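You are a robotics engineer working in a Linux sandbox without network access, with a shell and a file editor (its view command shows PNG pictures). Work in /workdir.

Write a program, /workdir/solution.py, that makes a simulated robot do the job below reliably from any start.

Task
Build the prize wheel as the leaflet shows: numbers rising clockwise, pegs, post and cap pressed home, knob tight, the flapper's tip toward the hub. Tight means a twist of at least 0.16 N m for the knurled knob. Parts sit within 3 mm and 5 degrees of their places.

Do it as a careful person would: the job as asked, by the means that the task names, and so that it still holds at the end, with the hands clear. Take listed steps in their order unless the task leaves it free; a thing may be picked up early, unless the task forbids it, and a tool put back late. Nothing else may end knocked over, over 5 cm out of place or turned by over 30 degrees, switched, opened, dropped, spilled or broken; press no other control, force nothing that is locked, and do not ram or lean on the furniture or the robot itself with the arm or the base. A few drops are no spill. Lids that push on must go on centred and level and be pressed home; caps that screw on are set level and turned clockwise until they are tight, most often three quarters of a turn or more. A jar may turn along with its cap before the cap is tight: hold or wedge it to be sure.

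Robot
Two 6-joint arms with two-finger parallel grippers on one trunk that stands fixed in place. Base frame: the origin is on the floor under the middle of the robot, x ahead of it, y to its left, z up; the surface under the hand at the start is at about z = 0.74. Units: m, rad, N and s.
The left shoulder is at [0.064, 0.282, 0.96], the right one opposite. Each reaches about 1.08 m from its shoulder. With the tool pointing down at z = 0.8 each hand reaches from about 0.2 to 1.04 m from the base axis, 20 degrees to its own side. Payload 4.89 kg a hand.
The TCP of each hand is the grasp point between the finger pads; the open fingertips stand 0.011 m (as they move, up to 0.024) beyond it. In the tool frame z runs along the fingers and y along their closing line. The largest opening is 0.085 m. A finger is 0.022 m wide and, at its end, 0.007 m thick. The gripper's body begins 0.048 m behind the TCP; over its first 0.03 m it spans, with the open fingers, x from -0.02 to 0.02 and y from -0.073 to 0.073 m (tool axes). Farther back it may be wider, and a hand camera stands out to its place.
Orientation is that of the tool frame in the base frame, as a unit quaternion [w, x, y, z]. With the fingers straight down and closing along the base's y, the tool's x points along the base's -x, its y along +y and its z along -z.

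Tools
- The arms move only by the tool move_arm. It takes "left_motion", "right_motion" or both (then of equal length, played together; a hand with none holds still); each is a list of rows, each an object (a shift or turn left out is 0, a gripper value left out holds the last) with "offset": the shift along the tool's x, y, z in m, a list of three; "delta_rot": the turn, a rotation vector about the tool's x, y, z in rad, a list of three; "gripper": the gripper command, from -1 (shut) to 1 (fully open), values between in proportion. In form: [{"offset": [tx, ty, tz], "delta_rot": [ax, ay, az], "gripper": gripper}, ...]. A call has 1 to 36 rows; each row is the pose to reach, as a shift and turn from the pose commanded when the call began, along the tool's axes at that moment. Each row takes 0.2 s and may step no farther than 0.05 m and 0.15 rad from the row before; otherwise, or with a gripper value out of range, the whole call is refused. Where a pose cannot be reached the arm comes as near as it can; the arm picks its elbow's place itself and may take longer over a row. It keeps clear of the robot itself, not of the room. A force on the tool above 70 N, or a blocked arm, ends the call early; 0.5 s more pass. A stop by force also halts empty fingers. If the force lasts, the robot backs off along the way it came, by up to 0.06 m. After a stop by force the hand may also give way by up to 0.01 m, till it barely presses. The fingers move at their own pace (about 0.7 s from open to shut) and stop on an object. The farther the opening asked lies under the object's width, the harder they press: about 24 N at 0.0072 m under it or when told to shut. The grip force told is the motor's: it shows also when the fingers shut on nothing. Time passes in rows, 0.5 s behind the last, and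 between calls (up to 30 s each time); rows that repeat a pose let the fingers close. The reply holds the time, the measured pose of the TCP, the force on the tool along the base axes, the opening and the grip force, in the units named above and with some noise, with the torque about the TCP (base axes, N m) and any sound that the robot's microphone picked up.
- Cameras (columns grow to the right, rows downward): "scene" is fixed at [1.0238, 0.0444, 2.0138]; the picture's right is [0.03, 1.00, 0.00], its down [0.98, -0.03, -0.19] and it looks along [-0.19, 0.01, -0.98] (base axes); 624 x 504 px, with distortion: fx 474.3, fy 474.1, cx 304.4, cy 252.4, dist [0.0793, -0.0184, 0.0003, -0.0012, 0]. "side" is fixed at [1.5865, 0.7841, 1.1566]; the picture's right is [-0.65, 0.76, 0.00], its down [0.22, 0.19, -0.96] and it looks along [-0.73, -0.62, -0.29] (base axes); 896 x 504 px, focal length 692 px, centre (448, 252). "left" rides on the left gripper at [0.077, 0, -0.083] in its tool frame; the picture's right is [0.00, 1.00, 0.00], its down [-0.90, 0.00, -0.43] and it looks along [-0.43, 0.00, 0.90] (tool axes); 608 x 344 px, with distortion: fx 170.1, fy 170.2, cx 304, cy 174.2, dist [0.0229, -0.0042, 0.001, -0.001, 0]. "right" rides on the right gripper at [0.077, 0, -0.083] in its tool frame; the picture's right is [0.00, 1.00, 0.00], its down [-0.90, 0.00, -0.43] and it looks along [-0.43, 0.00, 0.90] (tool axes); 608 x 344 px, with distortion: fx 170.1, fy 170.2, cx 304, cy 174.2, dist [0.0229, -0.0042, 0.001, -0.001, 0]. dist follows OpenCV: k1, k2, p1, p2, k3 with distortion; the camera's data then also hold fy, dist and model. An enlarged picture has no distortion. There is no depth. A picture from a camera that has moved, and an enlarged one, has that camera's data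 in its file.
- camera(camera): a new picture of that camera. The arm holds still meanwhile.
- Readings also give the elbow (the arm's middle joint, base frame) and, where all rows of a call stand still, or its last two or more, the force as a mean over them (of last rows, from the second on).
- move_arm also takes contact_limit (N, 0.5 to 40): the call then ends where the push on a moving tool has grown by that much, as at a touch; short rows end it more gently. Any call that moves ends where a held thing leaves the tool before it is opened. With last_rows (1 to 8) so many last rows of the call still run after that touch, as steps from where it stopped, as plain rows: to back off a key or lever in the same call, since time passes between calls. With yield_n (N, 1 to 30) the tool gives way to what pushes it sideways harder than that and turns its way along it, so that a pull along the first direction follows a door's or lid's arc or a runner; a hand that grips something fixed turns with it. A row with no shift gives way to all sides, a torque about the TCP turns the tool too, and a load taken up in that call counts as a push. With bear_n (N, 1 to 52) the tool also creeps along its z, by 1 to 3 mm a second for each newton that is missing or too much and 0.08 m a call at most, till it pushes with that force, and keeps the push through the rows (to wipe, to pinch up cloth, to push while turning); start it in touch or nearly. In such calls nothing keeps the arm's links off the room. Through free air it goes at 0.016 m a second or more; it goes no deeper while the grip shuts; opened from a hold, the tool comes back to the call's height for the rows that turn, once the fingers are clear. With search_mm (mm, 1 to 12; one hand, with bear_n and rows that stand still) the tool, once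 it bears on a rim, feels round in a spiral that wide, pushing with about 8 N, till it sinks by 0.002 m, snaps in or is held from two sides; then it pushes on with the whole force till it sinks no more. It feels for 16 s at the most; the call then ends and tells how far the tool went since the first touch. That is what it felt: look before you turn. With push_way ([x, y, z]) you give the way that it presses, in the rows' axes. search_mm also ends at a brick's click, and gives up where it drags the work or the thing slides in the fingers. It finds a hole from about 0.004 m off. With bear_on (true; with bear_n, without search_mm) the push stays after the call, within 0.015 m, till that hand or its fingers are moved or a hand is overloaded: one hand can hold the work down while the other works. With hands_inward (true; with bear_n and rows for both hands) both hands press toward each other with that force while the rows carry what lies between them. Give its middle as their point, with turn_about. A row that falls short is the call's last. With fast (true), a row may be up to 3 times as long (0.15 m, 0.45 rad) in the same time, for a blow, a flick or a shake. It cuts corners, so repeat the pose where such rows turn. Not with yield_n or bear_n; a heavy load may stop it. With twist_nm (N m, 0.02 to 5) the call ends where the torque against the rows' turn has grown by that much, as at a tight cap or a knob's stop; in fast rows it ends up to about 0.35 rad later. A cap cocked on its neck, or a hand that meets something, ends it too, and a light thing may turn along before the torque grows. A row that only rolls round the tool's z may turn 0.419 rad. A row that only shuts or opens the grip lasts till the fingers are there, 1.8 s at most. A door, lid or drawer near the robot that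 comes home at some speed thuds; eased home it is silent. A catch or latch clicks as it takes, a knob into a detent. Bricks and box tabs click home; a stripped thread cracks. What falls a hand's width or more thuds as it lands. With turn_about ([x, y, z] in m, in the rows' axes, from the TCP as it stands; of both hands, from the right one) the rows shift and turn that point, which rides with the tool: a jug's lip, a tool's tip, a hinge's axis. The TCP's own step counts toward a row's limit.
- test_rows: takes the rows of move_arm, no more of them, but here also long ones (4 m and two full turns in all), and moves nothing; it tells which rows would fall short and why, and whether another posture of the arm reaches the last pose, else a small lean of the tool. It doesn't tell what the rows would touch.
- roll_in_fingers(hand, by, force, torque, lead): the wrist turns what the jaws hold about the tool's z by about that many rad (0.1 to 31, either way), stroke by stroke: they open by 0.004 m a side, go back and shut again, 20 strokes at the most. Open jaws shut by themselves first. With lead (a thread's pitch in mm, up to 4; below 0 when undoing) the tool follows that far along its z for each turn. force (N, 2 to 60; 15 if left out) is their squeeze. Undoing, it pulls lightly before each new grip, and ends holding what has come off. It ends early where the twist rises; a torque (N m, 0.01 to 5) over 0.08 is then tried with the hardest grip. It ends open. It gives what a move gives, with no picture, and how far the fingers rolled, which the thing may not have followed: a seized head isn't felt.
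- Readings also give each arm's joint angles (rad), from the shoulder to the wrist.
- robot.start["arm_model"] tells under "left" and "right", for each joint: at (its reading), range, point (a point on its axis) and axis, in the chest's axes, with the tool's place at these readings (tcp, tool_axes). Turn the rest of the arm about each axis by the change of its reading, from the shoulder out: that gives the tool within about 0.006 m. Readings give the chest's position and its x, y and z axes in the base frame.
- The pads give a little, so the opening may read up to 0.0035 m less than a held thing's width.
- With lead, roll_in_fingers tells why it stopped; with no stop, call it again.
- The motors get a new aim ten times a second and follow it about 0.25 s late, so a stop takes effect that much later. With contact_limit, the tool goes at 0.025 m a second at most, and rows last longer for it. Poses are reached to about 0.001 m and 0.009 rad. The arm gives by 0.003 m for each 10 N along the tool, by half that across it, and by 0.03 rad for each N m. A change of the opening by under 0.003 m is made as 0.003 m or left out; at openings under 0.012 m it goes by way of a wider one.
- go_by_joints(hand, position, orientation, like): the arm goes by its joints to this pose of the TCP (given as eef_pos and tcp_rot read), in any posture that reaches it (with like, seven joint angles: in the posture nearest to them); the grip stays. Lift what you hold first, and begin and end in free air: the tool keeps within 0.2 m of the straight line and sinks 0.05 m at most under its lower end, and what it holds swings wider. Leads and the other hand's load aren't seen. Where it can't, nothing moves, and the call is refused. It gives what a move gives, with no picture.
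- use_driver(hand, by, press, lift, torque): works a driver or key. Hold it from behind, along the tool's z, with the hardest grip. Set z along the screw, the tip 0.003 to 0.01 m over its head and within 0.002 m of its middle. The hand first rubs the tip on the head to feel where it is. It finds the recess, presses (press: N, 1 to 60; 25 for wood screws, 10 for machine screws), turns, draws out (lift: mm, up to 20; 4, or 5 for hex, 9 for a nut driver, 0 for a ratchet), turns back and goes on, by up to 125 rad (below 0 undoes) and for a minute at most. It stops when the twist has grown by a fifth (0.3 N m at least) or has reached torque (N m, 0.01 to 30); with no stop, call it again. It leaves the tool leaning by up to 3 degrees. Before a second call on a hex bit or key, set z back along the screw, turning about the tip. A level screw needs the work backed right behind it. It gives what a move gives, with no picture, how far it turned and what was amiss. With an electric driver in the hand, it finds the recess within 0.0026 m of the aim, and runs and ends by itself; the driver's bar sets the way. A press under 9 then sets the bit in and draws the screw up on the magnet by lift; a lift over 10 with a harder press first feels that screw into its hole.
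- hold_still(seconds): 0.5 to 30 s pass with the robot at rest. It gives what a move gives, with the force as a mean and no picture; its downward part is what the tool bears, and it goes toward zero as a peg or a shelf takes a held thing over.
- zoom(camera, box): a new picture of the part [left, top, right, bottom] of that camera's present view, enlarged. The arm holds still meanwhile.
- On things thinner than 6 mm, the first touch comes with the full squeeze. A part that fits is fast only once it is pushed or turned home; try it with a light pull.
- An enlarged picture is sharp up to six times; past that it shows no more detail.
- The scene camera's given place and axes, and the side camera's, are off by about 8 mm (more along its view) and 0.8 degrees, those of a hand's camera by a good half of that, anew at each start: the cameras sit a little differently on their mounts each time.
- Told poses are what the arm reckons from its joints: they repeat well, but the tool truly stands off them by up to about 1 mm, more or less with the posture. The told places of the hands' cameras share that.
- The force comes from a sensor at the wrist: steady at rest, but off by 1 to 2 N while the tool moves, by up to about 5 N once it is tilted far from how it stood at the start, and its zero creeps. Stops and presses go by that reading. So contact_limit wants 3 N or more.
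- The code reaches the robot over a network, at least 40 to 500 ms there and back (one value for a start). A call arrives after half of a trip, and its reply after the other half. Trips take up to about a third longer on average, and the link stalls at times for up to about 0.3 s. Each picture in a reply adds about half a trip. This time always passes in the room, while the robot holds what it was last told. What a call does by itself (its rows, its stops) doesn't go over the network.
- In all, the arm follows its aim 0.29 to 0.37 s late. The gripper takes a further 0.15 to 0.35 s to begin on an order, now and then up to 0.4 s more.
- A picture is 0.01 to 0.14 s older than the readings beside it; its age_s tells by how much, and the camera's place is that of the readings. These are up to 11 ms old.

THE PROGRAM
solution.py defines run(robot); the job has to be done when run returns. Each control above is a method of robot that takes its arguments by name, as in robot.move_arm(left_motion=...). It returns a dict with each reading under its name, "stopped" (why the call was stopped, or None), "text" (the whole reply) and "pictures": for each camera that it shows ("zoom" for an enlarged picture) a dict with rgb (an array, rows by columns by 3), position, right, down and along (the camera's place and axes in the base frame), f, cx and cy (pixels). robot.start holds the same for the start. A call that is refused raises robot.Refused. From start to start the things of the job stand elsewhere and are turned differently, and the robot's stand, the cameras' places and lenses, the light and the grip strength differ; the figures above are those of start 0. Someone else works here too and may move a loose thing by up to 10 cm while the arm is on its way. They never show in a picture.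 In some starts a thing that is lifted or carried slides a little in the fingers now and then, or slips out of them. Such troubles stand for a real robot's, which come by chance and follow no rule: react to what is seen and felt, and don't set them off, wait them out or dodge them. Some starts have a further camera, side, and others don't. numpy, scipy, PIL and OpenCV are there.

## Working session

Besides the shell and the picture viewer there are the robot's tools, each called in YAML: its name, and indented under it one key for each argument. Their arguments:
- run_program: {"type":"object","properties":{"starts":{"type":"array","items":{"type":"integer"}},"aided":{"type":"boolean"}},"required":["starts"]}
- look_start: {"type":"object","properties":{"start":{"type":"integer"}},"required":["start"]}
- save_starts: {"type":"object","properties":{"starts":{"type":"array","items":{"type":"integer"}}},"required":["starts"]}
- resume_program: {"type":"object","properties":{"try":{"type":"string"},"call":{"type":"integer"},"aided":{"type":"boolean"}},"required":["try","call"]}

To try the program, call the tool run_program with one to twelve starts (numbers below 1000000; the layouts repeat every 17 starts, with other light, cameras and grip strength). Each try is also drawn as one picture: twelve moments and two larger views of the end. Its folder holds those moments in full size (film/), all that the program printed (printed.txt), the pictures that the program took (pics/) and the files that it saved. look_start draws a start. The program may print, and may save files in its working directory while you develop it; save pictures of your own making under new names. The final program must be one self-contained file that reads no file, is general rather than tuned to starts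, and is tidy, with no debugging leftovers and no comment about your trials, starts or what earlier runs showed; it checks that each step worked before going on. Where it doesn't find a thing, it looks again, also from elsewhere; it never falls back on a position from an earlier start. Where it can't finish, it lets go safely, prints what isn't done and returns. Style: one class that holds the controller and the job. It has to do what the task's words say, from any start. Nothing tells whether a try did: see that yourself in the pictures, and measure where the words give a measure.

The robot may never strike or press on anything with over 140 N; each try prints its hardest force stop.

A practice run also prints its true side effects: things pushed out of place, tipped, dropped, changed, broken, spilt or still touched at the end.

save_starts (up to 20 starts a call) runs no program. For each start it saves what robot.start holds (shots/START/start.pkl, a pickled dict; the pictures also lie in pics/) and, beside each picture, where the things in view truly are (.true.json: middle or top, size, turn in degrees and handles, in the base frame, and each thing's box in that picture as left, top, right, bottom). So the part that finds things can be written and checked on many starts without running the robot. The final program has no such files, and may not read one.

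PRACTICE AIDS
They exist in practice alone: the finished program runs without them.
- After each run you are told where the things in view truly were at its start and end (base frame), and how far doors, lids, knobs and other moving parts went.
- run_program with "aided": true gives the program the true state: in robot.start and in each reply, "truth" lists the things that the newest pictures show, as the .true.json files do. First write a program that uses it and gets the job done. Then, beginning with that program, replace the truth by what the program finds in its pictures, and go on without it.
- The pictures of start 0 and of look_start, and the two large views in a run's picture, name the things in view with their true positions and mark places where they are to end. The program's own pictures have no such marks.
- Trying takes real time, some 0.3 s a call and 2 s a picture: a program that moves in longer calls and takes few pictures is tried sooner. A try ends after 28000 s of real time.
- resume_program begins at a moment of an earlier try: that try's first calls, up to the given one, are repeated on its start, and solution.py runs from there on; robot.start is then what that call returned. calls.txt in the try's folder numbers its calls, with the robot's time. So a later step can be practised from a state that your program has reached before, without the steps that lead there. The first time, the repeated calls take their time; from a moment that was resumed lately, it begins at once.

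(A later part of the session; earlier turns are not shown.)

```bash
cd /workdir && cat src/a_head.py src/b_kit.py src/c_link.py
```

```text
"""Builds the prize wheel of the leaflet with two arms.

The scene camera charts the table, and the hand cameras measure each part and its seat by fitting
known outlines to their pictures. A planner chooses hand, grasp and way. Each part is looked at in
the hand, felt into its seat and checked there before the next step begins.
"""
from types import SimpleNamespace as Record

import cv2
import numpy as np
from scipy.spatial import ConvexHull
from scipy.spatial.transform import Rotation

MM = 0.001
DEG = np.pi / 180
UP = np.array([0.0, 0.0, 1.0])
TABLE = 0.74
HANDS = ("left", "right")


# ---------------------------------------------------------------- rigid poses (4 x 4)

def pose(place=(0, 0, 0), axes=np.eye(3)):
    T = np.eye(4)
    T[:3, :3], T[:3, 3] = axes, place
    return T


def shift(x=0.0, y=0.0, z=0.0):
    return pose((x, y, z))


def turn(x=0.0, y=0.0, z=0.0):
    return pose(axes=cv2.Rodrigues(np.array([x, y, z], float))[0])


def inverse(T):
    return pose(-T[:3, :3].T @ T[:3, 3], T[:3, :3].T)


def carry(T, points):
    return points @ T[:3, :3].T + T[:3, 3]


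def rotvec(T):
    return Rotation.from_matrix(T[..., :3, :3]).as_rotvec()


def nudged(T, twist):
    """T shifted by twist[:3] and turned about its own origin by twist[3:], in outer axes."""
    return pose(T[:3, 3] + twist[:3], turn(*twist[3:])[:3, :3] @ T[:3, :3])


def twist_between(A, B):
    return np.r_[B[:3, 3] - A[:3, 3], rotvec(B @ inverse(A))]


def heading(T):
    return float(np.arctan2(T[1, 0], T[0, 0]))


def wrap(angle, period=2 * np.pi):
    return (angle + period / 2) % period - period / 2


def norm(v):
    return np.linalg.norm(v, axis=-1)


def unit(v):
    return v / np.maximum(norm(v), 1e-12)[..., None]


def polar(radius, angle):
    return np.stack([radius * np.cos(angle), radius * np.sin(angle)], -1)


def spins(count):
    return np.array([turn(z=2 * np.pi * k / count) for k in range(count)])


def grid(*axes):
    return np.stack(np.meshgrid(*axes, indexing="ij"), -1).reshape(-1, len(axes)).astype(float)


def span(reach, step):
    return np.arange(-round(reach / step), round(reach / step) + 1) * step


# ---------------------------------------------------------------- shapes (measures in mm)
# A shape holds edge samples (point, tangent, the normals of the two faces, whether the edge
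# shows also where it is no outline), the cones whose outline depends on the view, and convex
# solids.

def bevels(fineness):
    """Directions to all sides."""
    ways = grid(*[span(fineness, 1)] * 3)
    return unit(ways[np.abs(ways).max(1) == fineness])


def solid(corners, fineness=1):
    """A convex solid as its bounding planes. Those that cut its edges tell the room around it better."""
    normals = np.unique(np.vstack([ConvexHull(corners).equations[:, :3], bevels(fineness)]).round(6), axis=0)
    return Record(corners=corners, normals=normals, offsets=(corners @ normals.T).max(0))


def placed(solids, T):
    return [Record(corners=carry(T, s.corners), normals=s.normals @ T[:3, :3].T,
                   offsets=s.offsets + s.normals @ T[:3, :3].T @ T[:3, 3]) for s in solids]


def shape(edges=(), cones=(), solids=()):
    return Record(edges=np.vstack([np.zeros((0, 13)), *edges]), cones=list(cones), solids=list(solids))


def joined(*shapes):
    return shape([s.edges for s in shapes], [c for s in shapes for c in s.cones],
                 [b for s in shapes for b in s.solids])


def moved(body, T):
    """An upright shape, shifted and turned about the vertical."""
    vectors = [body.edges[:, k:k + 3] @ T[:3, :3].T for k in (3, 6, 9)]
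    cones = [np.r_[carry(T, np.r_[c[:2], 0])[:2], c[2:] + (0, T[2, 3], 0, T[2, 3])] for c in body.cones]
    return shape([np.c_[carry(T, body.edges[:, :3]), *vectors, body.edges[:, 12]]], cones, placed(body.solids, T))


def circle(radius, z, at, below=(0, 1), above=(0, 1), crisp=True):
    count = 12 * int(np.clip(2 + radius // 5.3, 2, 14))
    out = np.c_[polar(1, np.arange(count) * 2 * np.pi / count), np.zeros(count)]
    faces = [out * n[0] + UP * n[1] for n in (below, above)]
    return np.c_[(out * radius + [*at, z]) * MM, np.cross(UP, out), *faces, np.full(count, crisp)]


def ring(radius, z, at=(0, 0), face=1):
    """A hole's mouth or a painted line, on a face that looks up or down."""
    return shape([circle(radius, z, at, (0, face), (0, face))])


def lathe(profile, at=(0, 0), crisp=()):
    """A convex body of revolution; the profile lists (radius, z) from the bottom up."""
    profile = np.array(profile, float)
    steps = np.diff(profile, axis=0)
    normals = [(0, -1), *unit(np.c_[steps[:, 1], -steps[:, 0]]), (0, 1)]
    edges = [circle(r, z, at, normals[k], normals[k + 1], k in crisp) for k, (r, z) in enumerate(profile)]
    cones = [np.r_[at, profile[k], profile[k + 1]] * MM for k in range(len(steps)) if steps[k, 1] > 0.9]
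    rim = polar(1, np.arange(24) * np.pi / 12)
    widest = np.flatnonzero(profile[:, 0] == profile[:, 0].max())[-1]
    rings = (profile[widest, 0], profile[0, 1]), profile[widest], profile[-1]
    if profile[0, 0] < profile[widest, 0] - 0.1:
        rings = profile[0], *rings[1:]
    return shape(edges, cones, [solid(np.vstack([np.c_[rim * r + at, np.full(24, z)] for r, z in rings]) * MM)])


def prism(outline, low, high, spacing=2.0, crisp=True):
    """A convex, anticlockwise outline drawn up from low to high."""
    outline = np.array(outline, float)
    edges = []
    for a, b in zip(outline, np.roll(outline, -1, 0)):
        count = int(norm(b - a) / spacing + 0.77) or 1
        points = a + np.outer((np.arange(count) + 0.5) / count, b - a)
        along = np.r_[unit(b - a), 0]
        for z, face, shows in ((low, -UP, False), (high, UP, crisp)):
            rest = np.r_[along, np.cross(along, UP), face, shows]
            edges.append(np.c_[points * MM, np.full(count, z * MM), np.tile(rest, (count, 1))])
    for before, a, b in zip(np.roll(outline, 1, 0), outline, np.roll(outline, -1, 0)):
        faces = [np.cross(np.r_[unit(d), 0], UP) for d in (a - before, b - a)]
        if faces[0] @ faces[1] < 0.9:
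            edges += [np.r_[np.r_[a, z] * MM, UP, *faces, 0] for z in np.linspace(low, high, 6)[1:-1]]
    corners = [np.r_[p, z] for p in outline for z in (low, high)]
    return shape(edges, solids=[solid(np.array(corners) * MM)])


def block(x, y, z, spacing=2.0, crisp=True):
    return prism([(x[0], y[0]), (x[1], y[0]), (x[1], y[1]), (x[0], y[1])], *z, spacing, crisp)


def hidden(solids, points, eye, margin=0.3 * MM):
    """Which points have one of the solids between them and the eye."""
    out = np.zeros(len(points), bool)
    rays = eye - points
    for s in solids:
        beyond = s.normals @ eye > s.offsets - margin
        room = s.offsets - margin - points @ s.normals.T
        near = np.flatnonzero(~(room[:, beyond] < 0).any(1))
        rate = rays[near] @ s.normals.T
        t = room[near] / np.where(np.abs(rate) < 1e-12, 1e-12, rate)
        out[near] |= np.where(rate < 0, t, 0).max(1) < np.where(rate >= 0, t, 1).min(1)
    return out


def gaps(solids, centres, radii, most):
    """The free room between each sphere and the solids, up to most."""
    out = np.full(len(centres), most)
    low, high = ((centres + sign * (radii + most)[:, None]).T.copy() for sign in (-1, 1))
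    for s in solids:
        near = np.flatnonzero(low[2] < s.corners[:, 2].max())
        for k in (0, 1):
            near = near[(low[k, near] < s.corners[:, k].max()) & (high[k, near] > s.corners[:, k].min())]
        out[near] = np.minimum(out[near], (centres[near] @ s.normals.T - s.offsets).max(1) - radii[near])
    return out


def heights(solids, places):
    """How high the solids reach over the table at each place."""
    out = np.zeros(len(places))
    for s in solids:
        rate = np.where(np.abs(s.normals[:, 2]) < 1e-9, 1e-9, s.normals[:, 2])
        limits = (s.offsets - places @ s.normals[:, :2].T) / rate - TABLE
        low, high = limits[:, rate < 0].max(1), limits[:, rate > 0].min(1)
        out = np.where(low < high, np.maximum(out, high), out)
    return out


def outline_of(body, eye):
    """Points and tangents of the edges that a shape shows to an eye in its frame."""
    e = body.edges
    first, second = (((eye - e[:, :3]) * e[:, k:k + 3]).sum(1) > 0 for k in (6, 9))
    rows = [e[(first != second) | (first & (e[:, 12] > 0)), :6]]
    for x, y, r0, z0, r1, z1 in body.cones:
        away = eye[:2] - (x, y)
        cosine = (r0 + (r1 - r0) / (z1 - z0) * (eye[2] - z0)) / max(norm(away), 1e-9)
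        if abs(cosine) < 1:
            count = int((z1 - z0) / (1.3 * MM)) + 1
            for angle in np.arctan2(away[1], away[0]) + np.array([-1, 1]) * np.arccos(cosine):
                a, b = (np.r_[polar(r, angle) + (x, y), z] for r, z in ((r0, z0), (r1, z1)))
                points = a + np.outer((np.arange(count) + 0.5) / count, b - a)
                rows.append(np.c_[points, np.tile(unit(b - a), (count, 1))])
    rows = np.vstack(rows)
    rows = rows[~hidden(body.solids, rows[:, :3], eye)]
    return rows[:, :3], rows[:, 3:]


# ---------------------------------------------------------------- the robot

MIRROR = dict(left=np.array([1, -1, 1]), right=np.ones(3))  # the left arm is the right one's mirror image
SHOULDER = np.array([0.06, -0.42, 0.96])
UPPER_ARM, FOREARM, WRIST_ASIDE, WRIST_LINK, HAND_LENGTH = 0.425, 0.392, 0.134, 0.1, 0.242
JOINT_LIMITS = np.array([(-1.6, 1.6), (-0.7, 1.85), (0.22, 2.6), (-1.25, 1.25), (0.4, 2.74), (-3.0, 3.0)]).T
DOWN = pose(axes=np.diag([-1.0, 1.0, -1.0]))
PARKED = {hand: shift(*MIRROR[hand] * (0.42, -0.45, 1.12)) @ DOWN for hand in HANDS}
# Spheres along upper arm, elbow, forearm and wrist: shares of the two long limbs, the offset to the
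# inner side, the share of the wrist's link, and the radius with a margin.
ARM_SPHERES = np.array([*[(k, 0, 0.138, 0, 0.074) for k in np.linspace(0.45, 1, 10)],
                        *[(1, 0, k, 0, 0.064 + 0.07 * k) for k in (0.03, 0.065, 0.1)],
                        *[(1, k, 0.007, 0, 0.05) for k in np.linspace(0.1, 0.9, 9)], (1, 1, 0, 0, 0.072),
                        *[(1, 1, k, 0, 0.055) for k in (-0.025, 0.05, 0.09)],
                        *[(1, 1, 0.134, k, 0.055) for k in (-0.25, 0.1, 0.5, 1.1)]])
HOVER, CLOSE, WAY_ROOM = 50 * MM, 14 * MM, 20 * MM
TURN_COST, STAGE_COST, DRAG_COST, SHOVE_COST, GRAZE_COST = 1.0, 2.5, 5.0, 6.0, 10.0
ROW_SHIFT, ROW_TURN = 40 * MM, 0.12
GIVE = np.array([0.15, 0.15, 0.3]) * MM  # of the arm, for each newton
OPEN, PAD_HALF = 85.2 * MM, 11 * MM
GROUND = placed(block((-2000, 2000), (-2000, 2000), (-99, 0), 999).solids, shift(z=TABLE))
HAND = block((-22, 22), (-75, 75), (-85, 25)).solids + block((-60, 100), (-50, 50), (-300, -80)).solids
# What each arm has to keep clear of: the bench, and the other arm with its parked hand.
BODY = {hand: block((-300, 180), (-600, 600), (0, 800), 999).solids + block((-200, 170), across, (800, 1450), 999).solids
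        + placed(HAND, PARKED[other]) + placed(HAND, shift(z=-0.12) @ PARKED[other])
        for hand, other, across in (("left", "right", (-550, -180)), ("right", "left", (180, 550)))}


def fingertip(width):
    """How far the fingers reach beyond the TCP at this opening."""
    return (np.sqrt(57.15 ** 2 - (width / MM / 2 - 6.3) ** 2) - 33.3) * MM


def hand_spheres(width):
    """Spheres (x, y, z, radius) that fill the hand; all but the fingers' hold a margin."""
    y, tip = width / MM / 2, fingertip(width) / MM
    side = [(x, y + 3.3, tip - 3.3 - back, 3.3) for x in (-7.7, -2.6, 2.6, 7.7) for back in (0, 5, 10, 16, 23, 30)]
    side += [(x, y + 8.3, tip - back, 5) for x in (-2.5, 2.5) for back in (11, 18, 26, 34)]
    side += [(x, y + out, tip - back, 12) for x in (-6, 6) for out, back in ((9, 47), (23, 54))]
    side += [(0, y / 2 + 16, tip - 65, 24), (0, y / 2 + 30, tip - 72, 24), (0, 50, -80, 28), (0, 14, -70, 25),
             (-38, 14, -102, 27), (83, 14, -101, 26)]
    middle = [(55, 0, -112, 24), (0, 0, -112, 48), *[(0, 0, -back, 50) for back in (150, 190, 230, 270)]]
    return np.vstack([side, np.array(side) * (1, -1, 1, 1), middle]) * MM


def fingers(width):
    """Solids around the fingers, which hide things from the hand's camera."""
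    y, tip = width / MM / 2, fingertip(width) / MM
    parts = ((12, [(y - 0.8, tip + 1), (y + 8, tip + 1), (y + 15, tip - 6), (y + 15, tip - 40), (y - 0.8, tip - 40)]),
             (21, [(y - 3, tip - 36), (y + 30, tip - 40), (76, -70), (0, -70), (0, -47)]))
    return [solid(np.array([(x, side * y, z) for x in (-half, half) for y, z in outline]) * MM)
            for side in (-1, 1) for half, outline in parts]


# ---------------------------------------------------------------- the kit (measures in mm)

SOCKET, PEG_CIRCLE, SEGMENT_CIRCLE, POST_IN_RACK = 142, 109.4, 73, 112.5
HOLES = polar(PEG_CIRCLE, np.arange(6) * 60 * DEG)

BASE = joined(lathe([(94, 0), (95, 1), (95, 10), (94.4, 11.4), (93, 12)]),
              block((80, 130), (-17.4, 17.4), (0, 12.3), crisp=False),
              lathe([(18, 0), (18, 21), (17, 22)], (SOCKET, 0)), ring(4.3, 22, (SOCKET, 0)),
              shape(solids=lathe([(92, 12), (30, 22)]).solids),
              lathe([(5, 22), (5, 72)]), lathe([(4.2, 72), (4.2, 82.5), (3, 84)]))
BEARING = joined(lathe([(23.4, 0), (24, 0.6), (24, 9.2), (23.2, 10)]), ring(23.2, 10), ring(6.7, 10))
WHEEL = joined(lathe([(118, 0), (118, 12)], crisp=(1,)), lathe([(19, 12), (19, 23.2), (18.2, 24)]),
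               ring(5.8, 24))
MOUTHS = joined(*[ring(3.1, 12, at) for at in HOLES])
RIBS = shape([moved(block((42, 98), (-1.4, 1.4), (12, 14.5), 3.0, False), spin).edges for spin in spins(6)])
SEGMENT = prism(np.vstack([polar(98.5, np.linspace(-28.8, 28.8, 13) * DEG), [(45.8, 24), (45.8, -24)]])
                - (SEGMENT_CIRCLE, 0), 0, 11.4)
PEG = joined(lathe([(1.8, 0), (3, 1.5), (3, 10)]), lathe([(5, 10), (5, 34.3), (3.7, 36)]))
COVER = joined(lathe([(55, 0), (55, 4.2), (54.4, 4.8)]), ring(47, 4.8), ring(50, 4.8),
               lathe([(19.8, 4.8), (19.8, 15.2), (19, 16)]), ring(5.8, 16))
KNOB = joined(lathe([(15.3, 0), (16.3, 1), (16.3, 11.5), (14.4, 14.7), (7.2, 17)]), ring(4.6, 0, face=-1))
POST = joined(lathe([(2.6, -14), (4, -12.5), (4, 0)]), lathe([(8, 0), (8, 35)], crisp=(1,)),
              lathe([(3.5, 35), (3.5, 51), (2.2, 53)]))
FLAPPER = joined(lathe([(9.8, 0), (10.5, 0.8), (10.5, 9.3), (9.8, 10)]), ring(3.9, 10),
                 prism([(5, -8.3), (39.6, -1), (39.6, 1), (5, 8.3)], 0, 10, 1.3, False))
CAP = lathe([(8.3, 0), (9, 0.7), (9, 12), (4.9, 15.7)])
RACK = joined(block((-133, 133), (-14, 14), (0, 16)), *[ring(3.5, 16, (end * POST_IN_RACK, 0)) for end in (-1, 1)])
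LEAN = turn(y=61 * DEG)
LEAFLET = shape([block((-308, 0), (-210, 210), (-2, 0), 5.0).edges], solids=[
    solid(np.array([(x, y, z) for x, z in ((0, 0), (-308, 0), (-118, -212)) for y in (-210, 210)]) * MM, 3)])

# Brightness, red over green and green over blue, as log ratios to the bare table: middle and spread.
COLOURS = dict(
    red=((-0.95, 1.35, 0.1), (0.7, 0.65, 0.45)), yellow=((-0.42, 0.14, 1.65), (0.35, 0.15, 0.65)),
< truncated lines 322-363 >
...0, 0.8, (0, 180), (0, 15, 25, 35, 45), (9, 0)) + grasps(10, 0.8, (0, 180), (0, 20), (-2, 0)) \
    + [hold for y in (-7, 0, 7) for hold in grasps(36, 1, (90, 270), (0,), (-2, y))] \
    + grasps(36, 0.8, (90, 270), (20, 40), (-2, 0))
PEG_ROUGH = [hold for x in (-3, 4, 11) for askew in (-32, -16, 16, 32)
             for hold in grasps(10, 0.8, (0, 180), (0, 15, 30, 45), (x, 0), askew)] \
    + [hold for x in (-12, 18) for askew in (-20, 0, 20) for hold in grasps(10, 0.8, (0, 180), (0,), (x, 0), askew)] \
    + [hold for width, x in ((6, -16), (10, -8), (10, 12)) for askew in (-22, 0, 22)
       for hold in grasps(width, 0.8, (0, 180), (40,), (x, 0), askew)] \
    + [hold for y in (-9.5, 9.5) for hold in grasps(36, 1, (90, 270), (0,), (-2, y))]
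SEGMENTS = [f"segment {k + 1}" for k in range(6)]
PEGS = [f"peg {k + 1}" for k in range(6)]
MAST = ["post", "flapper", "cap"]
KINDS = dict(
    base=kind(BASE, "enamel", 24),
    wheel=kind(WHEEL, "wood", 1, grasps(38, 14)),
    rack=kind(RACK, "teak", 72),
    leaflet=kind(LEAFLET, None, 48, rest=LEAN),
    cover=kind(COVER, "black", 1, grasps(39.6, 6.8)),
    **{name: kind(SEGMENT, colour, 36, grasps(52.7, 5.5, (90, 270), at=(-0.9, 0)))
       for name, colour in zip(SEGMENTS, ("red", "yellow", "green", "white", "blue", "orange"))},
    post=kind(POST, "steel", 1, grasps(16, 27, tilts=(0, 12, 24)), rest=shift(z=15 * MM), pulls=()),
    bearing=kind(BEARING, "steel", 1, grasps(48, 1.8), grasps(48, 0.8, tilts=(38, 48), pad=4)),
    knob=kind(KNOB, "brass", 1, grasps(32.6, 3.5), grasps(32.6, 0.8, tilts=(38, 48), pad=9)),
    flapper=kind(FLAPPER, "red", 24, grasps(21, 1.8, (0, 180))),
    cap=kind(CAP, "rubber", 1, grasps(18, 2.5), grasps(18, 0.8, tilts=(38, 48), pad=9), pulls=()),
    **dict.fromkeys(PEGS, kind(PEG, "brass", 24, PEG_HOLDS, PEG_ROUGH, tipped(5, 90, 20), pulls=())))
# The other ways in which a part may come to rest when it has fallen.
FALLEN = dict(
    post=[kind(POST, "steel", 24, grasps(16, 1, (0, 180), (0, 25, 35, 45), (6, 0)),
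               [hold for x in (-10, 8) for askew in (-25, 0, 25) for hold in grasps(16, 1, (0, 180), (0, 35), (x, 0), askew)],
               tipped(8, 90, 20), pulls=())],
    knob=[kind(KNOB, "brass", 24, grasps(32.6, 6, (0, 180), (0, 45), (9, 0)), rest=tipped(16.3, 90, 8), pulls=()),
          kind(KNOB, "brass", 1, grasps(32.6, 1, tilts=(45,), pad=0), rest=tipped(0, 180, 17), righted=tipped(16.3, 90, 8))],
    flapper=[kind(FLAPPER, "red", 24, rest=shift(-14 * MM, 5 * MM, 10.5 * MM) @ turn(y=13.8 * DEG) @ turn(x=90 * DEG), pulls=(90, 270))],
    cap=[kind(CAP, "rubber", 24, grasps(18, 1, (0, 180), (0, 35, 45), (5, 0)), rest=tipped(9, 90, 8), pulls=()),
         kind(CAP, "rubber", 24, grasps(18, 1, (0, 180), (25, 35), (-1, 0), pad=0), rest=tipped(9, 139, 8), pulls=(), righted=tipped(9, 90, 8)),
         kind(CAP, "rubber", 1, grasps(18, 1, tilts=(45,), pad=3), rest=tipped(0, 180, 15.7), pulls=(), righted=tipped(9, 90, 8))])

# Where each part belongs: on which thing, and the poses in its frame that would do.
ROUND = spins(24)
SEATS = dict(
    bearing=("base", shift(z=22 * MM) @ ROUND),
    wheel=("base", shift(z=32 * MM) @ ROUND),
    cover=("base", shift(z=56 * MM) @ ROUND),
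    knob=("base", shift(z=72 * MM) @ ROUND),
    post=("base", shift(SOCKET * MM, 0, 21.5 * MM) @ ROUND),
    flapper=("post", np.array([shift(z=35 * MM) @ turn(z=np.pi)])),
    cap=("post", shift(z=45 * MM) @ ROUND),
    **dict.fromkeys(SEGMENTS, ("wheel", turn(z=30 * DEG) @ spins(6) @ shift(SEGMENT_CIRCLE * MM, 0, 12 * MM))),
    **dict.fromkeys(PEGS, ("wheel", np.vstack([shift(*at * MM, 2 * MM) @ ROUND for at in HOLES]))))
# Heights over each part's seat: where it first meets a rim, under which it has gone in, to which the hand
# lowers it at most, and under which a pushing fingertip shows it to be home, if it is pressed or screwed there.
FITTINGS = {name: Record(entry=entry * MM, within=within * MM, lowest=lowest * MM, home=home and home * MM)
            for names, entry, within, lowest, home in (
                (["bearing"], 62, 4, -8, None), (["wheel"], 52, 4, -8, None), (SEGMENTS, 4, 2.2, -8, None),
                (PEGS, 10, 2.3, -8, -2.8), (["cover"], 28, 4, -8, None), (["knob"], 12, 10.8, -8, 6),
                (["post"], 14, 6, -8, 1), (["flapper"], 18, 5, -8, None), (["cap"], 8, 5, 3, 1)) for name in names}
THREAD_LEAD, TIGHT, WHEEL_PLAY = 1.25, 0.24, 0.7 * MM
# The pushes that a part gets till it is home: the force, and the reach of a wiggle that frees it if it is cocked.
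WIGGLE = polar(np.sin(np.arange(30) * 36 * DEG), np.arange(30) * 6 * DEG)
PUSHES = [(12, 0), (20, 0), (24, 1.2 * MM), (30, 1.7 * MM), (36, 2 * MM)]
# Grasps for turning the things that are fitted, each with the alike poses that it may be taken in.
HANDLES = {name: Record(width=holds[0].width, tools=np.vstack([poses @ hold.tool for hold in holds])) for name, poses, holds in (
    ("hub", ROUND, grasps(38, 18, tilts=(0,))), ("peg", spins(6), grasps(10, 26, (0, 180), (0,), (PEG_CIRCLE, 0))),
    ("knob", ROUND, grasps(32.6, 5.5, tilts=(0,))), ("flapper", spins(2), grasps(21, 1.8, tilts=(0, 12))))}
# The pinch on its top edge by which the leaflet is slid aside for a while, if it keeps the arms from a part.
PINCH = Record(tools=shift(-306 * MM, 0, -1.5 * MM) @ turn(y=90 * DEG) @ turn(z=90 * DEG) @ spins(2), width=3 * MM, span=40 * MM)
# How a part may have moved between the pads, in the tool's axes: how unlikely that is, the twists
# to try, and the likely rest of the twist.
ASIDE = span(1 * MM, 0.5 * MM)
SLIPS = [(doubt, twists, np.c_[[x * MM, 0.5 * MM, z * MM, 0.003, swing, 0.02]]) for doubt, twists, x, z, swing in (
    (0.0, grid(span(2.1 * MM, 0.5 * MM), ASIDE) @ [(0.78, 0, 0.62, 0, 0, 0), (0, 1, 0, 0, 0, 0)], 0.5, 0.2, 0.003),
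    (0.03, grid(span(10 * MM, 0.7 * MM), ASIDE, *[[0]] * 4), 2, 0.2, 0.003),
    (0.06, grid([0], ASIDE, span(10 * MM, 0.7 * MM), [0], [0], [0]), 0.2, 2, 0.003),
    (0.18, grid(span(10 * MM, 1 * MM), [0], span(9 * MM, 1.5 * MM), [0], span(0.24, 0.06), [0]), 2, 2, 0.05))]
STEPS = [["bearing"], ["wheel"], *[[name] for name in SEGMENTS], PEGS, ["cover"], ["knob"], ["post"], ["flapper"], ["cap"]]
MOST_SETBACKS, MOST_MOVES = 10, 40  # for one part
SKIRT = lathe([(118, -32), (118, 0)]).solids + lathe([(103, 12), (103, 16)]).solids
BUILT = lathe([(121, 0), (121, 46)]).solids + lathe([(116, 46), (116, 72)]).solids
HIGHEST_PERCH = 74 * MM  # nothing loose stays lying on the axle or on the post's pin

# ---------------------------------------------------------------- pictures

COLOUR_PLANES = np.array([[0.25, 0.25, 0.25], [0.9, -0.9, 0], [0.5, 0.5, -1.0]], np.float32)
TONE_PLANES = np.array([[1 / 3, 1 / 3, 1 / 3], [1, -1, 0], [0, 1, -1]], np.float32)
DARK, GAMMA, EDGE_FLOOR, PIXEL_SHIFT = 14, 1.5, 0.012, -0.5
CELL, CHART_CORNER, CHART_SIZE, CHART_LEVEL = 2 * MM, np.array([0.1, -0.85]), (600, 850), TABLE + 9 * MM



class Trouble(Exception):
    """A step did not work out."""


class WheelBuilder:
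    """The controller and the job."""

    def __init__(self, robot):
        self.robot = robot
        self.reading = dict(robot.start)
        self.lens = {camera: self.view_of(robot.start["pictures"][camera]) for camera in ("scene", *HANDS)}
        self.mount = {hand: inverse(self.tool(hand)) @ self.lens[hand].told for hand in HANDS}
        self.trim = dict.fromkeys(self.lens, np.eye(4))  # from each camera's told pose to its true one
        self.unloaded = dict.fromkeys(HANDS, np.zeros(3))  # the force that each hand reads in free air
        self.things = {}
        self.held = None
        self.home = set()  # the parts that are pressed or screwed home
        self.focus = None  # the part that is being fitted or pressed
        self.leaflet_place = None  # where it stood before it was slid aside
        self.table = None
        self.ghosts = []  # places where a close look did not bear the scene camera out
        self.doubt = 0  # setbacks since the last progress; they make the planner try other ways
        self.chance = np.random.default_rng(0)

    def set_thing(self, name, T, seat=None):
        """Records where a thing is. A seat is its pose on the thing that carries it."""
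        skirt = SKIRT if name == "wheel" and seat is not None else []
        sort = self.sort_at(name, T)
        self.things[name] = Record(T=T, seat=seat, sort=sort, solids=placed(sort.body.solids + skirt, T))
        for other, thing in self.things.items():
            if thing.seat is not None and SEATS[other][0] == name:
                self.set_thing(other, T @ thing.seat, thing.seat)

    def move_thing(self, name, T):
        seat = self.things[name].seat
        self.set_thing(name, T, seat if seat is None else inverse(self.things[SEATS[name][0]].T) @ T)

    def loose(self):
        return [name for name in SEATS if name in self.things and not self.fitted(name)]

    def forget(self, name):
        self.things.pop(name, None)
        self.home.discard(name)

    def fitted(self, name):
        return name in self.things and self.things[name].seat is not None

    def perched(self, name):
        """Whether a part lies loose on top of other things."""
        return name in self.loose() and (self.things[name].T @ inverse(self.things[name].sort.rest))[2, 3] > TABLE + 2.5 * MM

    @staticmethod
    def sort_at(name, T):
        return min([KINDS[name], *FALLEN.get(name, ())], key=lambda sort: abs(sort.rest[2, 2] - T[2, 2]))

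    def sorts(self, name):
        """The ways in which a loose part may rest. It may have fallen over if its step has had a setback."""
        return [KINDS[name], *(FALLEN.get(name, ()) if self.doubt and name in self.due() else ())]

    # ------------------------------------------------------------ moving

    def call(self, control, **arguments):
        try:
            reply = getattr(self.robot, control)(**arguments)
        except self.robot.Refused as refusal:
            raise Trouble(f"{control} was refused: {refusal}")
        self.reading.update(reply)
        if "snap" in str(reply.get("heard")):
            self.home.add(self.focus)
        if self.held:
            name, hand = self.held.name, self.held.hand
            self.set_thing(name, self.tool(hand) @ self.held.grip)
            if "left the tool" in str(reply.get("stopped")) or self.width(hand) < self.held.width - 5 * MM:
                self.note("DROP", name, self.things[name].T)
                self.held = None
                self.forget(name)
                raise Trouble(f"the {name} slipped out of the fingers")
        return reply

    def tool(self, hand):
        return pose(self.reading[hand + "_eef_pos"], Rotation.from_quat(np.roll(self.reading[hand + "_tcp_rot"], -1)).as_matrix())

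    def width(self, hand):
        return self.reading[hand + "_width"]

    def force(self, hand):
        return self.reading[hand + "_force"] - self.unloaded[hand]

    def rows(self, hand, tools, width=None):
        local = inverse(self.tool(hand)) @ np.array(tools)
        grip = {} if width is None else dict(gripper=float(np.clip(2 * width / OPEN - 1, -1, 1)))
        return [dict(offset=T[:3, 3].tolist(), delta_rot=w.tolist(), **grip) for T, w in zip(local, rotvec(local))]

    def move(self, hand, tools, width=None, **options):
        """Plays one row for each pose. Returns whether a touch ended it, as was asked."""
        stopped = self.call("move_arm", **{hand + "_motion": self.rows(hand, tools, width)}, **options)["stopped"]
        if stopped and "as was asked" not in stopped and "search_mm" not in options:
            raise Trouble(f"the {hand} hand was {stopped}")
        return bool(stopped)

    def follow(self, hand, way, width=None, pace=1.0, **options):
        """Moves the tool along a list of close poses. Returns whether a touch ended it."""
        way = np.array(way)
        steps = np.maximum(norm(np.diff(way[:, :3, 3], axis=0)) / ROW_SHIFT,
                           norm(rotvec(way[1:] @ np.linalg.inv(way[:-1]))) / ROW_TURN) / pace
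        done = np.r_[0, np.cumsum(steps + 1e-9)]
        marks = np.interp(np.linspace(0, done[-1], int(done[-1]) + 2)[1:], done, np.arange(len(way)))
        tools = [nudged(way[k], twist_between(way[k], way[k + 1]) * (mark - k))
                 for mark, k in zip(marks, np.minimum(np.int32(marks), len(way) - 2))]
        while tools:
            near = norm(rotvec(inverse(self.tool(hand)) @ np.array(tools[:35]))) < 2.0
            count = np.r_[near, False].argmin()
            batch, tools = tools[:count], tools[count:]
            if self.move(hand, batch + batch[-1:], width, **options):
                return True
            if norm(self.tool(hand)[:3, 3] - batch[-1][:3, 3]) > 8 * MM and not options:
                raise Trouble(f"the {hand} hand fell short")
        return False

    def slide(self, hand, goal, width=None, **options):
        """Moves the tool in a straight line. Returns whether a touch ended it."""
        return self.follow(hand, self.line(self.tool(hand), goal), width, **options)

    def go(self, hand, way, width=None, pace=1.0):
        """Moves the tool through free air, along a way or straight to a pose."""
        self.follow(hand, way if way.ndim == 3 else self.line(self.tool(hand), way), width, pace)
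        self.unloaded[hand] = np.array(self.reading[hand + "_force"])

    def grip(self, hand, width):
        self.move(hand, [self.tool(hand)], width)

    def relax(self, hand):
        """Takes back the push of the arm, which gives like a spring."""
        for _ in range(3):
            if norm(self.force(hand)) > 3:
                self.move(hand, [shift(*self.force(hand) * GIVE) @ self.tool(hand)] * 2)

    def travel(self, hand, goal, width=None):
        """Parks the other hand and brings this one to a pose, over or around all things."""
        other = HANDS[hand == "left"]
        if norm(twist_between(self.tool(other), PARKED[other])) > 0.03:
            self.go(other, self.route(other, PARKED[other], self.width(other)))
        off = twist_between(self.tool(hand), goal)
        if norm(off[:3]) > 2 * MM or norm(off[3:]) > 0.02 or (width is not None and abs(width - self.width(hand)) > 4 * MM):
            self.go(hand, self.route(hand, goal, max(self.width(hand), width or 0)), width)

    def park(self):
        self.travel("left", PARKED["left"])

    def rise(self):
        """Lifts both hands from where they start and parks them, clear of the view and of all things."""
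        motions = {}
        for hand in HANDS:
            start, end = self.tool(hand), PARKED[hand]
            top = pose((*start[:2, 3], end[2, 3]), start[:3, :3])
            tools = [nudged(a, twist_between(a, b) * k / count) for a, b, count in ((start, top, 4), (top, end, 12))
                     for k in range(1, count + 1)]
            motions[hand + "_motion"] = self.rows(hand, tools + [end])
        self.call("move_arm", **motions)
```

```bash
cd /workdir && cat src/g_plan.py
```

```text
    # ------------------------------------------------------------ planning

    def seats(self, name):
        """The poses, in the frame of the thing that takes it, in which the part may be fitted."""
        host, seats = SEATS[name]
        if name in SEGMENTS[1:]:
            first = self.things[SEGMENTS[0]].seat
            seats = np.array([turn(z=-60 * DEG * SEGMENTS.index(name)) @ first])
        for peg in PEGS if name in PEGS else ():
            if self.fitted(peg):
                seats = seats[norm(seats[:, :3, 3] - self.things[peg].seat[:3, 3]) > 20 * MM]
        return host, seats

    def hold_costs(self, name, poses, solids, wanted=True):
        """For each hand, grasp and pose of the part, the effort of holding it there."""
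        holds = self.things[name].sort.holds
        costs = np.full((2, len(holds), len(poses)), np.inf)
        for k, hand in enumerate(HANDS):
            for width in {hold.span for hold in holds}:
                chosen = np.flatnonzero(np.broadcast_to(wanted, costs.shape[:2])[k] & [hold.span == width for hold in holds])
                if len(chosen):
                    tools = np.vstack([poses @ holds[g].tool for g in chosen])
                    costs[k, chosen] = self.effort(hand, tools, width + 6 * MM, solids).reshape(len(chosen), -1)
        return costs

    def takes(self, name, T, solids):
        """The alike poses of a part that rests at T, and the effort of taking it by each hand and grasp."""
        sort = self.things[name].sort
        poses = T @ ROUND if sort.turns == 1 else T[None]
        extra = [abs(hold.tilt) / (45 * DEG) * (0.9 if sort.rest[2, 2] > 0.5 else 0.1) + hold.rough for hold in sort.holds]
        return poses, self.hold_costs(name, poses, solids) + np.c_[extra]

    def fit_holds(self, name):
        """Which grasps will do for fitting a part. A leaning hand has to see the part from its side."""
        holds = self.things[name].sort.holds
        tools, fine = np.array([hold.tool for hold in holds]), np.array([not hold.rough for hold in holds])
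        lean = np.arccos(-tools[:, 2, 2].clip(-1, 1))
        return fine & ((lean < 25 * DEG) | ((lean < 66 * DEG) & (tools[:, 2, 0] < 0)))

    def finishes(self, name, wanted):
        """For each hand and grasp the least effort of fitting the part, its seat, and by how much the
        wheel has to be turned first."""
        host, seats = self.seats(name)
        wanted = wanted & self.fit_holds(name)
        start = self.things[host].T
        best = Record(cost=np.full(wanted.shape, np.inf), seat=np.zeros((*wanted.shape, 4, 4)), turn=np.zeros(wanted.shape))
        period = 360 if name in SEGMENTS[1:] or (name in PEGS and len(seats) < len(SEATS[name][1])) else 60
        for angle in wrap(np.arange(0, period if host == "wheel" else 1, 30) * DEG, period * DEG):
            self.move_thing(host, start @ turn(z=angle))
            costs = self.hold_costs(name, self.things[host].T @ seats, self.solids([name]), wanted)
            least = costs.min(2) + (angle != 0) * (TURN_COST + 0.1 * abs(angle))
            better = least < best.cost
            best.cost[better], best.seat[better], best.turn[better] = least[better], seats[costs.argmin(2)][better], angle
            if best.cost.min() < TURN_COST:
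                break
        self.move_thing(host, start)
        return best

    def free_spots(self, name, lane=()):
        """Places on the table, handy for either arm or both, where the part is in nothing's way."""
        spots = grid(*[np.arange(low + 0.08, high - 0.08, 0.02) for low, high in self.table.T])
        centres = np.c_[spots, np.full(len(spots), TABLE + 8 * MM)]
        solids = [*self.solids([name]), *placed(BUILT, self.things["base"].T), *lane]
        spare = gaps(solids, centres, np.full(len(spots), KINDS[name].radius), 0.06)
        remote = 0.3 * norm(spots - self.things["base"].T[:2, 3])
        awkward = np.array([np.abs(norm(spots - (SHOULDER * MIRROR[hand])[:2]) - 0.58) for hand in HANDS])
        chosen = []
        for demerit in np.repeat([awkward.max(0), *awkward], 4, 0):
            merit = np.where(spare > 15 * MM, 3 * spare - demerit - remote, -np.inf)
            for spot in chosen:
                merit[norm(spots - spot) < 0.07] = -np.inf
            if np.isfinite(merit.max()):
                chosen.append(spots[merit.argmax()])
        return chosen

    def plan(self, name, aside=False, lane=()):
        """The part's next move: into its seat, else to a place outside the lane from where it can get there.
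        None if no hand can get at it."""
        sort, solids = self.things[name].sort, self.solids([name])
        poses, take = self.takes(name, self.things[name].T, solids)
        first = take.min(2)
        aside = aside or (self.perched(name) and (self.fitted("wheel") or name not in self.due()))

        def move(costs, **rest):
            k, g = np.unravel_index(costs.argmin(), costs.shape)
            return Record(name=name, hand=HANDS[k], hold=sort.holds[g], part=poses[take[k, g].argmin()],
                          cost=costs[k, g], **{key: value[k, g] for key, value in rest.items()})

        best = self.plan_drag(name) if (first > DRAG_COST).all() else Record(cost=np.inf)
        if np.isfinite(first).any():
            last = np.where([self.fit_holds(name) | (sort.righted is not None)] * 2, 0, np.inf)
            if not aside and sort.righted is None:
                end = self.finishes(name, np.isfinite(first))
                best = min(best, move(first + end.cost, seat=end.seat, turn=end.turn), key=lambda move: move.cost)
                if best.cost < STAGE_COST + first.min() + 0.5:
                    return best
                last = self.finishes(name, np.ones(first.shape, bool)).cost
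            handy = np.isfinite(first) & (first.argsort(1).argsort(1) < 10)
            for spot in self.free_spots(name, lane) if sort is not KINDS["post"] else ():
                poses_there = shift(*spot, TABLE) @ spins(12) @ (sort.rest if sort.righted is None else sort.righted)
                there = self.hold_costs(name, poses_there, [*solids, *lane], handy | np.isfinite(last))
                onward = (there + last[..., None]).min((0, 1))
                costs = first[..., None] + there + (onward.min() if sort.turns == 1 else onward) + STAGE_COST
                if costs.min() < best.cost:
                    best = move(costs.min(2), place=poses_there[costs.argmin(2)])
        return best if np.isfinite(best.cost) else None

    def drag_tips(self, name):
        """Poses of the shut hand with its fingertips on a part's top, and how ill each suits a pull."""
        corners = carry(self.things[name].T, KINDS[name].corners)
        face = corners[corners[:, 2] > corners[:, 2].max() - 0.5 * MM]
        middle, height = (face.min(0) + face.max(0)) / 2, face[0, 2] - TABLE
        outward = face[np.unique((face[:, :2] @ polar(1, np.arange(8) * 45 * DEG).T).argmax(0))] - middle
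        offsets = np.vstack([np.zeros(3), 0.8 * outward if KINDS[name].radius > 2 * height else np.zeros((0, 3))])
        tips = [(shift(*middle + offset) @ ROUND @ DOWN @ turn(y=tilt) @ shift(PAD_HALF * np.sign(tilt), 0, -fingertip(0)),
                 np.full(len(ROUND), 40 * norm(offset) + 0.3 * abs(tilt)))
                for offset in offsets for tilt in np.outer((-1, 1), (0, 25, 36, 47, 56)).ravel()[1:] * DEG]
        return map(np.concatenate, zip(*tips))

    def plan_drag(self, name):
        """How a fingertip can pull a part over the table to where a hand can take it, or nearer to that."""
        sort, T, solids = self.things[name].sort, self.things[name].T, self.solids([name])
        best = Record(cost=np.inf)
        if not len(sort.pulls):
            return best
        tips, demerits = self.drag_tips(name)
        options = [(cost, hand, k) for hand in HANDS for cost, k in
                   sorted(zip(self.effort(hand, tips, 0, solids) + demerits, range(len(tips))))[:6] if np.isfinite(cost)]
        rim = carry(T, sort.body.edges[::len(sort.body.edges) // 40 + 1, :3])
        for length, angle in grid((0.025, 0.045, 0.07, 0.1, 0.14, 0.18), heading(T @ inverse(sort.rest)) + sort.pulls) if options else ():
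            steps = np.array([shift(*polar(share * length, angle)) for share in np.linspace(0, 1, 13)[1:]])
            there = steps[-1] @ T
            swept = np.vstack([carry(step, rim) for step in steps])
            room = gaps(solids, swept, np.zeros(len(swept)), 12 * MM).reshape(len(steps), -1).min(1)
            inside = (there[:2, 3] > self.table[0] + 0.06).all() and (there[:2, 3] < self.table[1] - 0.06).all()
            if not inside or (room < np.minimum(room[0], 6 * MM)).any() or room[0] < 0:
                continue
            far = min(norm(there[:2, 3] - (SHOULDER * MIRROR[hand])[:2]) for hand in HANDS)
            cost = DRAG_COST + 6 * length + self.takes(name, there, solids)[1].min(initial=20 * max(far, 0.8))
            for start, hand, k in options:
                if cost + start < best.cost:
                    total = cost + max(start, self.effort(hand, steps[2::3] @ tips[k], 0, solids).max())
                    if total < best.cost:
                        best = Record(name=name, hand=hand, tool=tips[k], step=steps[-1], cost=total)
        return best

    def reach_cost(self, name, step=(0, 0, 0)):
        """The least effort of getting a part away from where it lies, once the leaflet is slid by a step."""
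        leaflet = self.things["leaflet"].T
        self.set_thing("leaflet", shift(*step) @ leaflet)
        cost = self.takes(name, self.things[name].T, self.solids([name]))[1].min(initial=np.inf)
        if cost > DRAG_COST:
            cost = min(cost, self.plan_drag(name).cost)
        self.set_thing("leaflet", leaflet)
        return cost

    def plan_shove(self, step):
        """How a hand can slide the leaflet by a step, the lane that it sweeps, and the things that lie in that."""
        leaflet = self.things["leaflet"]
        corners = carry(leaflet.T, leaflet.sort.corners)
        lane, blockers = [solid(np.vstack([corners, corners + step]), 3)], []
        for name, thing in self.things.items():
            points = np.vstack([carry(thing.T, thing.sort.body.edges[:, :3]), *[s.corners for s in thing.solids]])
            now, then = (gaps(solids, points, np.zeros(len(points)), 6 * MM).min() for solids in (leaflet.solids, lane))
            if name != "leaflet" and then < now - 1 * MM:
                blockers.append(name)
        costs = np.max([[self.effort(hand, shift(*share * step) @ leaflet.T @ PINCH.tools, PINCH.span, self.solids(["leaflet"]))
                         for hand in HANDS] for share in (0, 0.5, 1)], 0)
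        k, g = np.unravel_index(costs.argmin(), costs.shape)
        across = corners[:, 1] + step[1]
        able = set(blockers) <= set(self.loose()) and self.table[0, 1] < across.min() and across.max() < self.table[1, 1]
        return Record(name="leaflet", hand=HANDS[k], tool=leaflet.T @ PINCH.tools[g], step=step, lane=lane, blockers=blockers,
                      cost=costs[k, g] + 4 * norm(step) + STAGE_COST * len(blockers) if able else np.inf)

    def plan_room(self, name):
        """The next move toward sliding the leaflet out of a part's way. None if that gains nothing."""
        best, least = None, self.reach_cost(name) - SHOVE_COST if "leaflet" in self.things else 0
        shoves = [self.plan_shove(length * self.things["leaflet"].T[:3, 1]) for length in span(0.32, 0.04) if length and least > 0]
        for shove in sorted(shoves, key=lambda shove: shove.cost):
            if shove.cost < least and name not in shove.blockers:
                cost = shove.cost + self.reach_cost(name, shove.step)
                moves = [self.plan(other, True, shove.lane) for other in shove.blockers if cost < least] + [shove]
                if cost < least and all(moves):
                    best, least = moves[0], cost
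        return best

    def leaflet_aside(self):
        return self.leaflet_place is not None and bool(norm((self.leaflet_place - self.things["leaflet"].T)[:2, 3]) > 12 * MM)

    def plan_return(self):
        """The move that fetches a part which the leaflet would block in its place, else the one that puts it back."""
        shove = self.plan_shove((self.leaflet_place - self.things["leaflet"].T)[:3, 3] * (1, 1, 0))
        for name in self.loose():
            then = self.reach_cost(name, shove.step)
            if name in shove.blockers or (then > SHOVE_COST and then > SHOVE_COST + self.reach_cost(name)):
                move = self.plan(name, True, shove.lane) or (name in self.due() and self.plan(name, False, shove.lane))
                if move:
                    return move
        return shove if np.isfinite(shove.cost) and not shove.blockers else None

    def in_the_way(self):
        """The loose parts that would be hard to take once the wheel is on the base."""
        wheel = placed(BUILT, self.things["base"].T)
        names, order = [], [name for name in sum(STEPS[2:], []) if name in self.things]
        for k, name in enumerate(order):
            T = self.things[name].T
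            if gaps(wheel, T[None, :3, 3], np.array([KINDS[name].radius]), 1.0)[0] < 0.1 and name != "post":
                others = self.solids(["wheel", *order[:k + 1]])
                before, after = (self.takes(name, T, solids)[1].min(initial=np.inf) for solids in (others, others + wheel))
                if after > min(before + 0.7 + 0.4 * self.doubt, DRAG_COST + GRAZE_COST):
                    names.append(name)
        return names

    def neighbours(self, name):
        """The loose parts next to a part, the nearest first."""
        apart = {other: gaps(self.things[other].solids, self.middle(name)[None], np.array([KINDS[name].radius]), 1.0)[0]
                 for other in self.loose() if other != name}
        return sorted((other for other in apart if apart[other] < 40 * MM), key=apart.get)

    def choose(self, names):
        """The next move toward fitting the easiest of some alike parts. None if no hand can get at them."""
        for name in self.in_the_way() if names == ["wheel"] else ():
            move = self.plan_room(name) or self.plan(name, aside=True)
            if move:
                return move
        moves = [move for move in map(self.plan, names) if move]
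        if moves:
            move = min(moves, key=lambda move: move.cost)
            return self.plan_room(move.name) or move
        for name in names:
            move = self.plan_room(name)
            for other in self.neighbours(name):
                move = move or self.plan(other, aside=True)
            if move:
                return move
        return None
```

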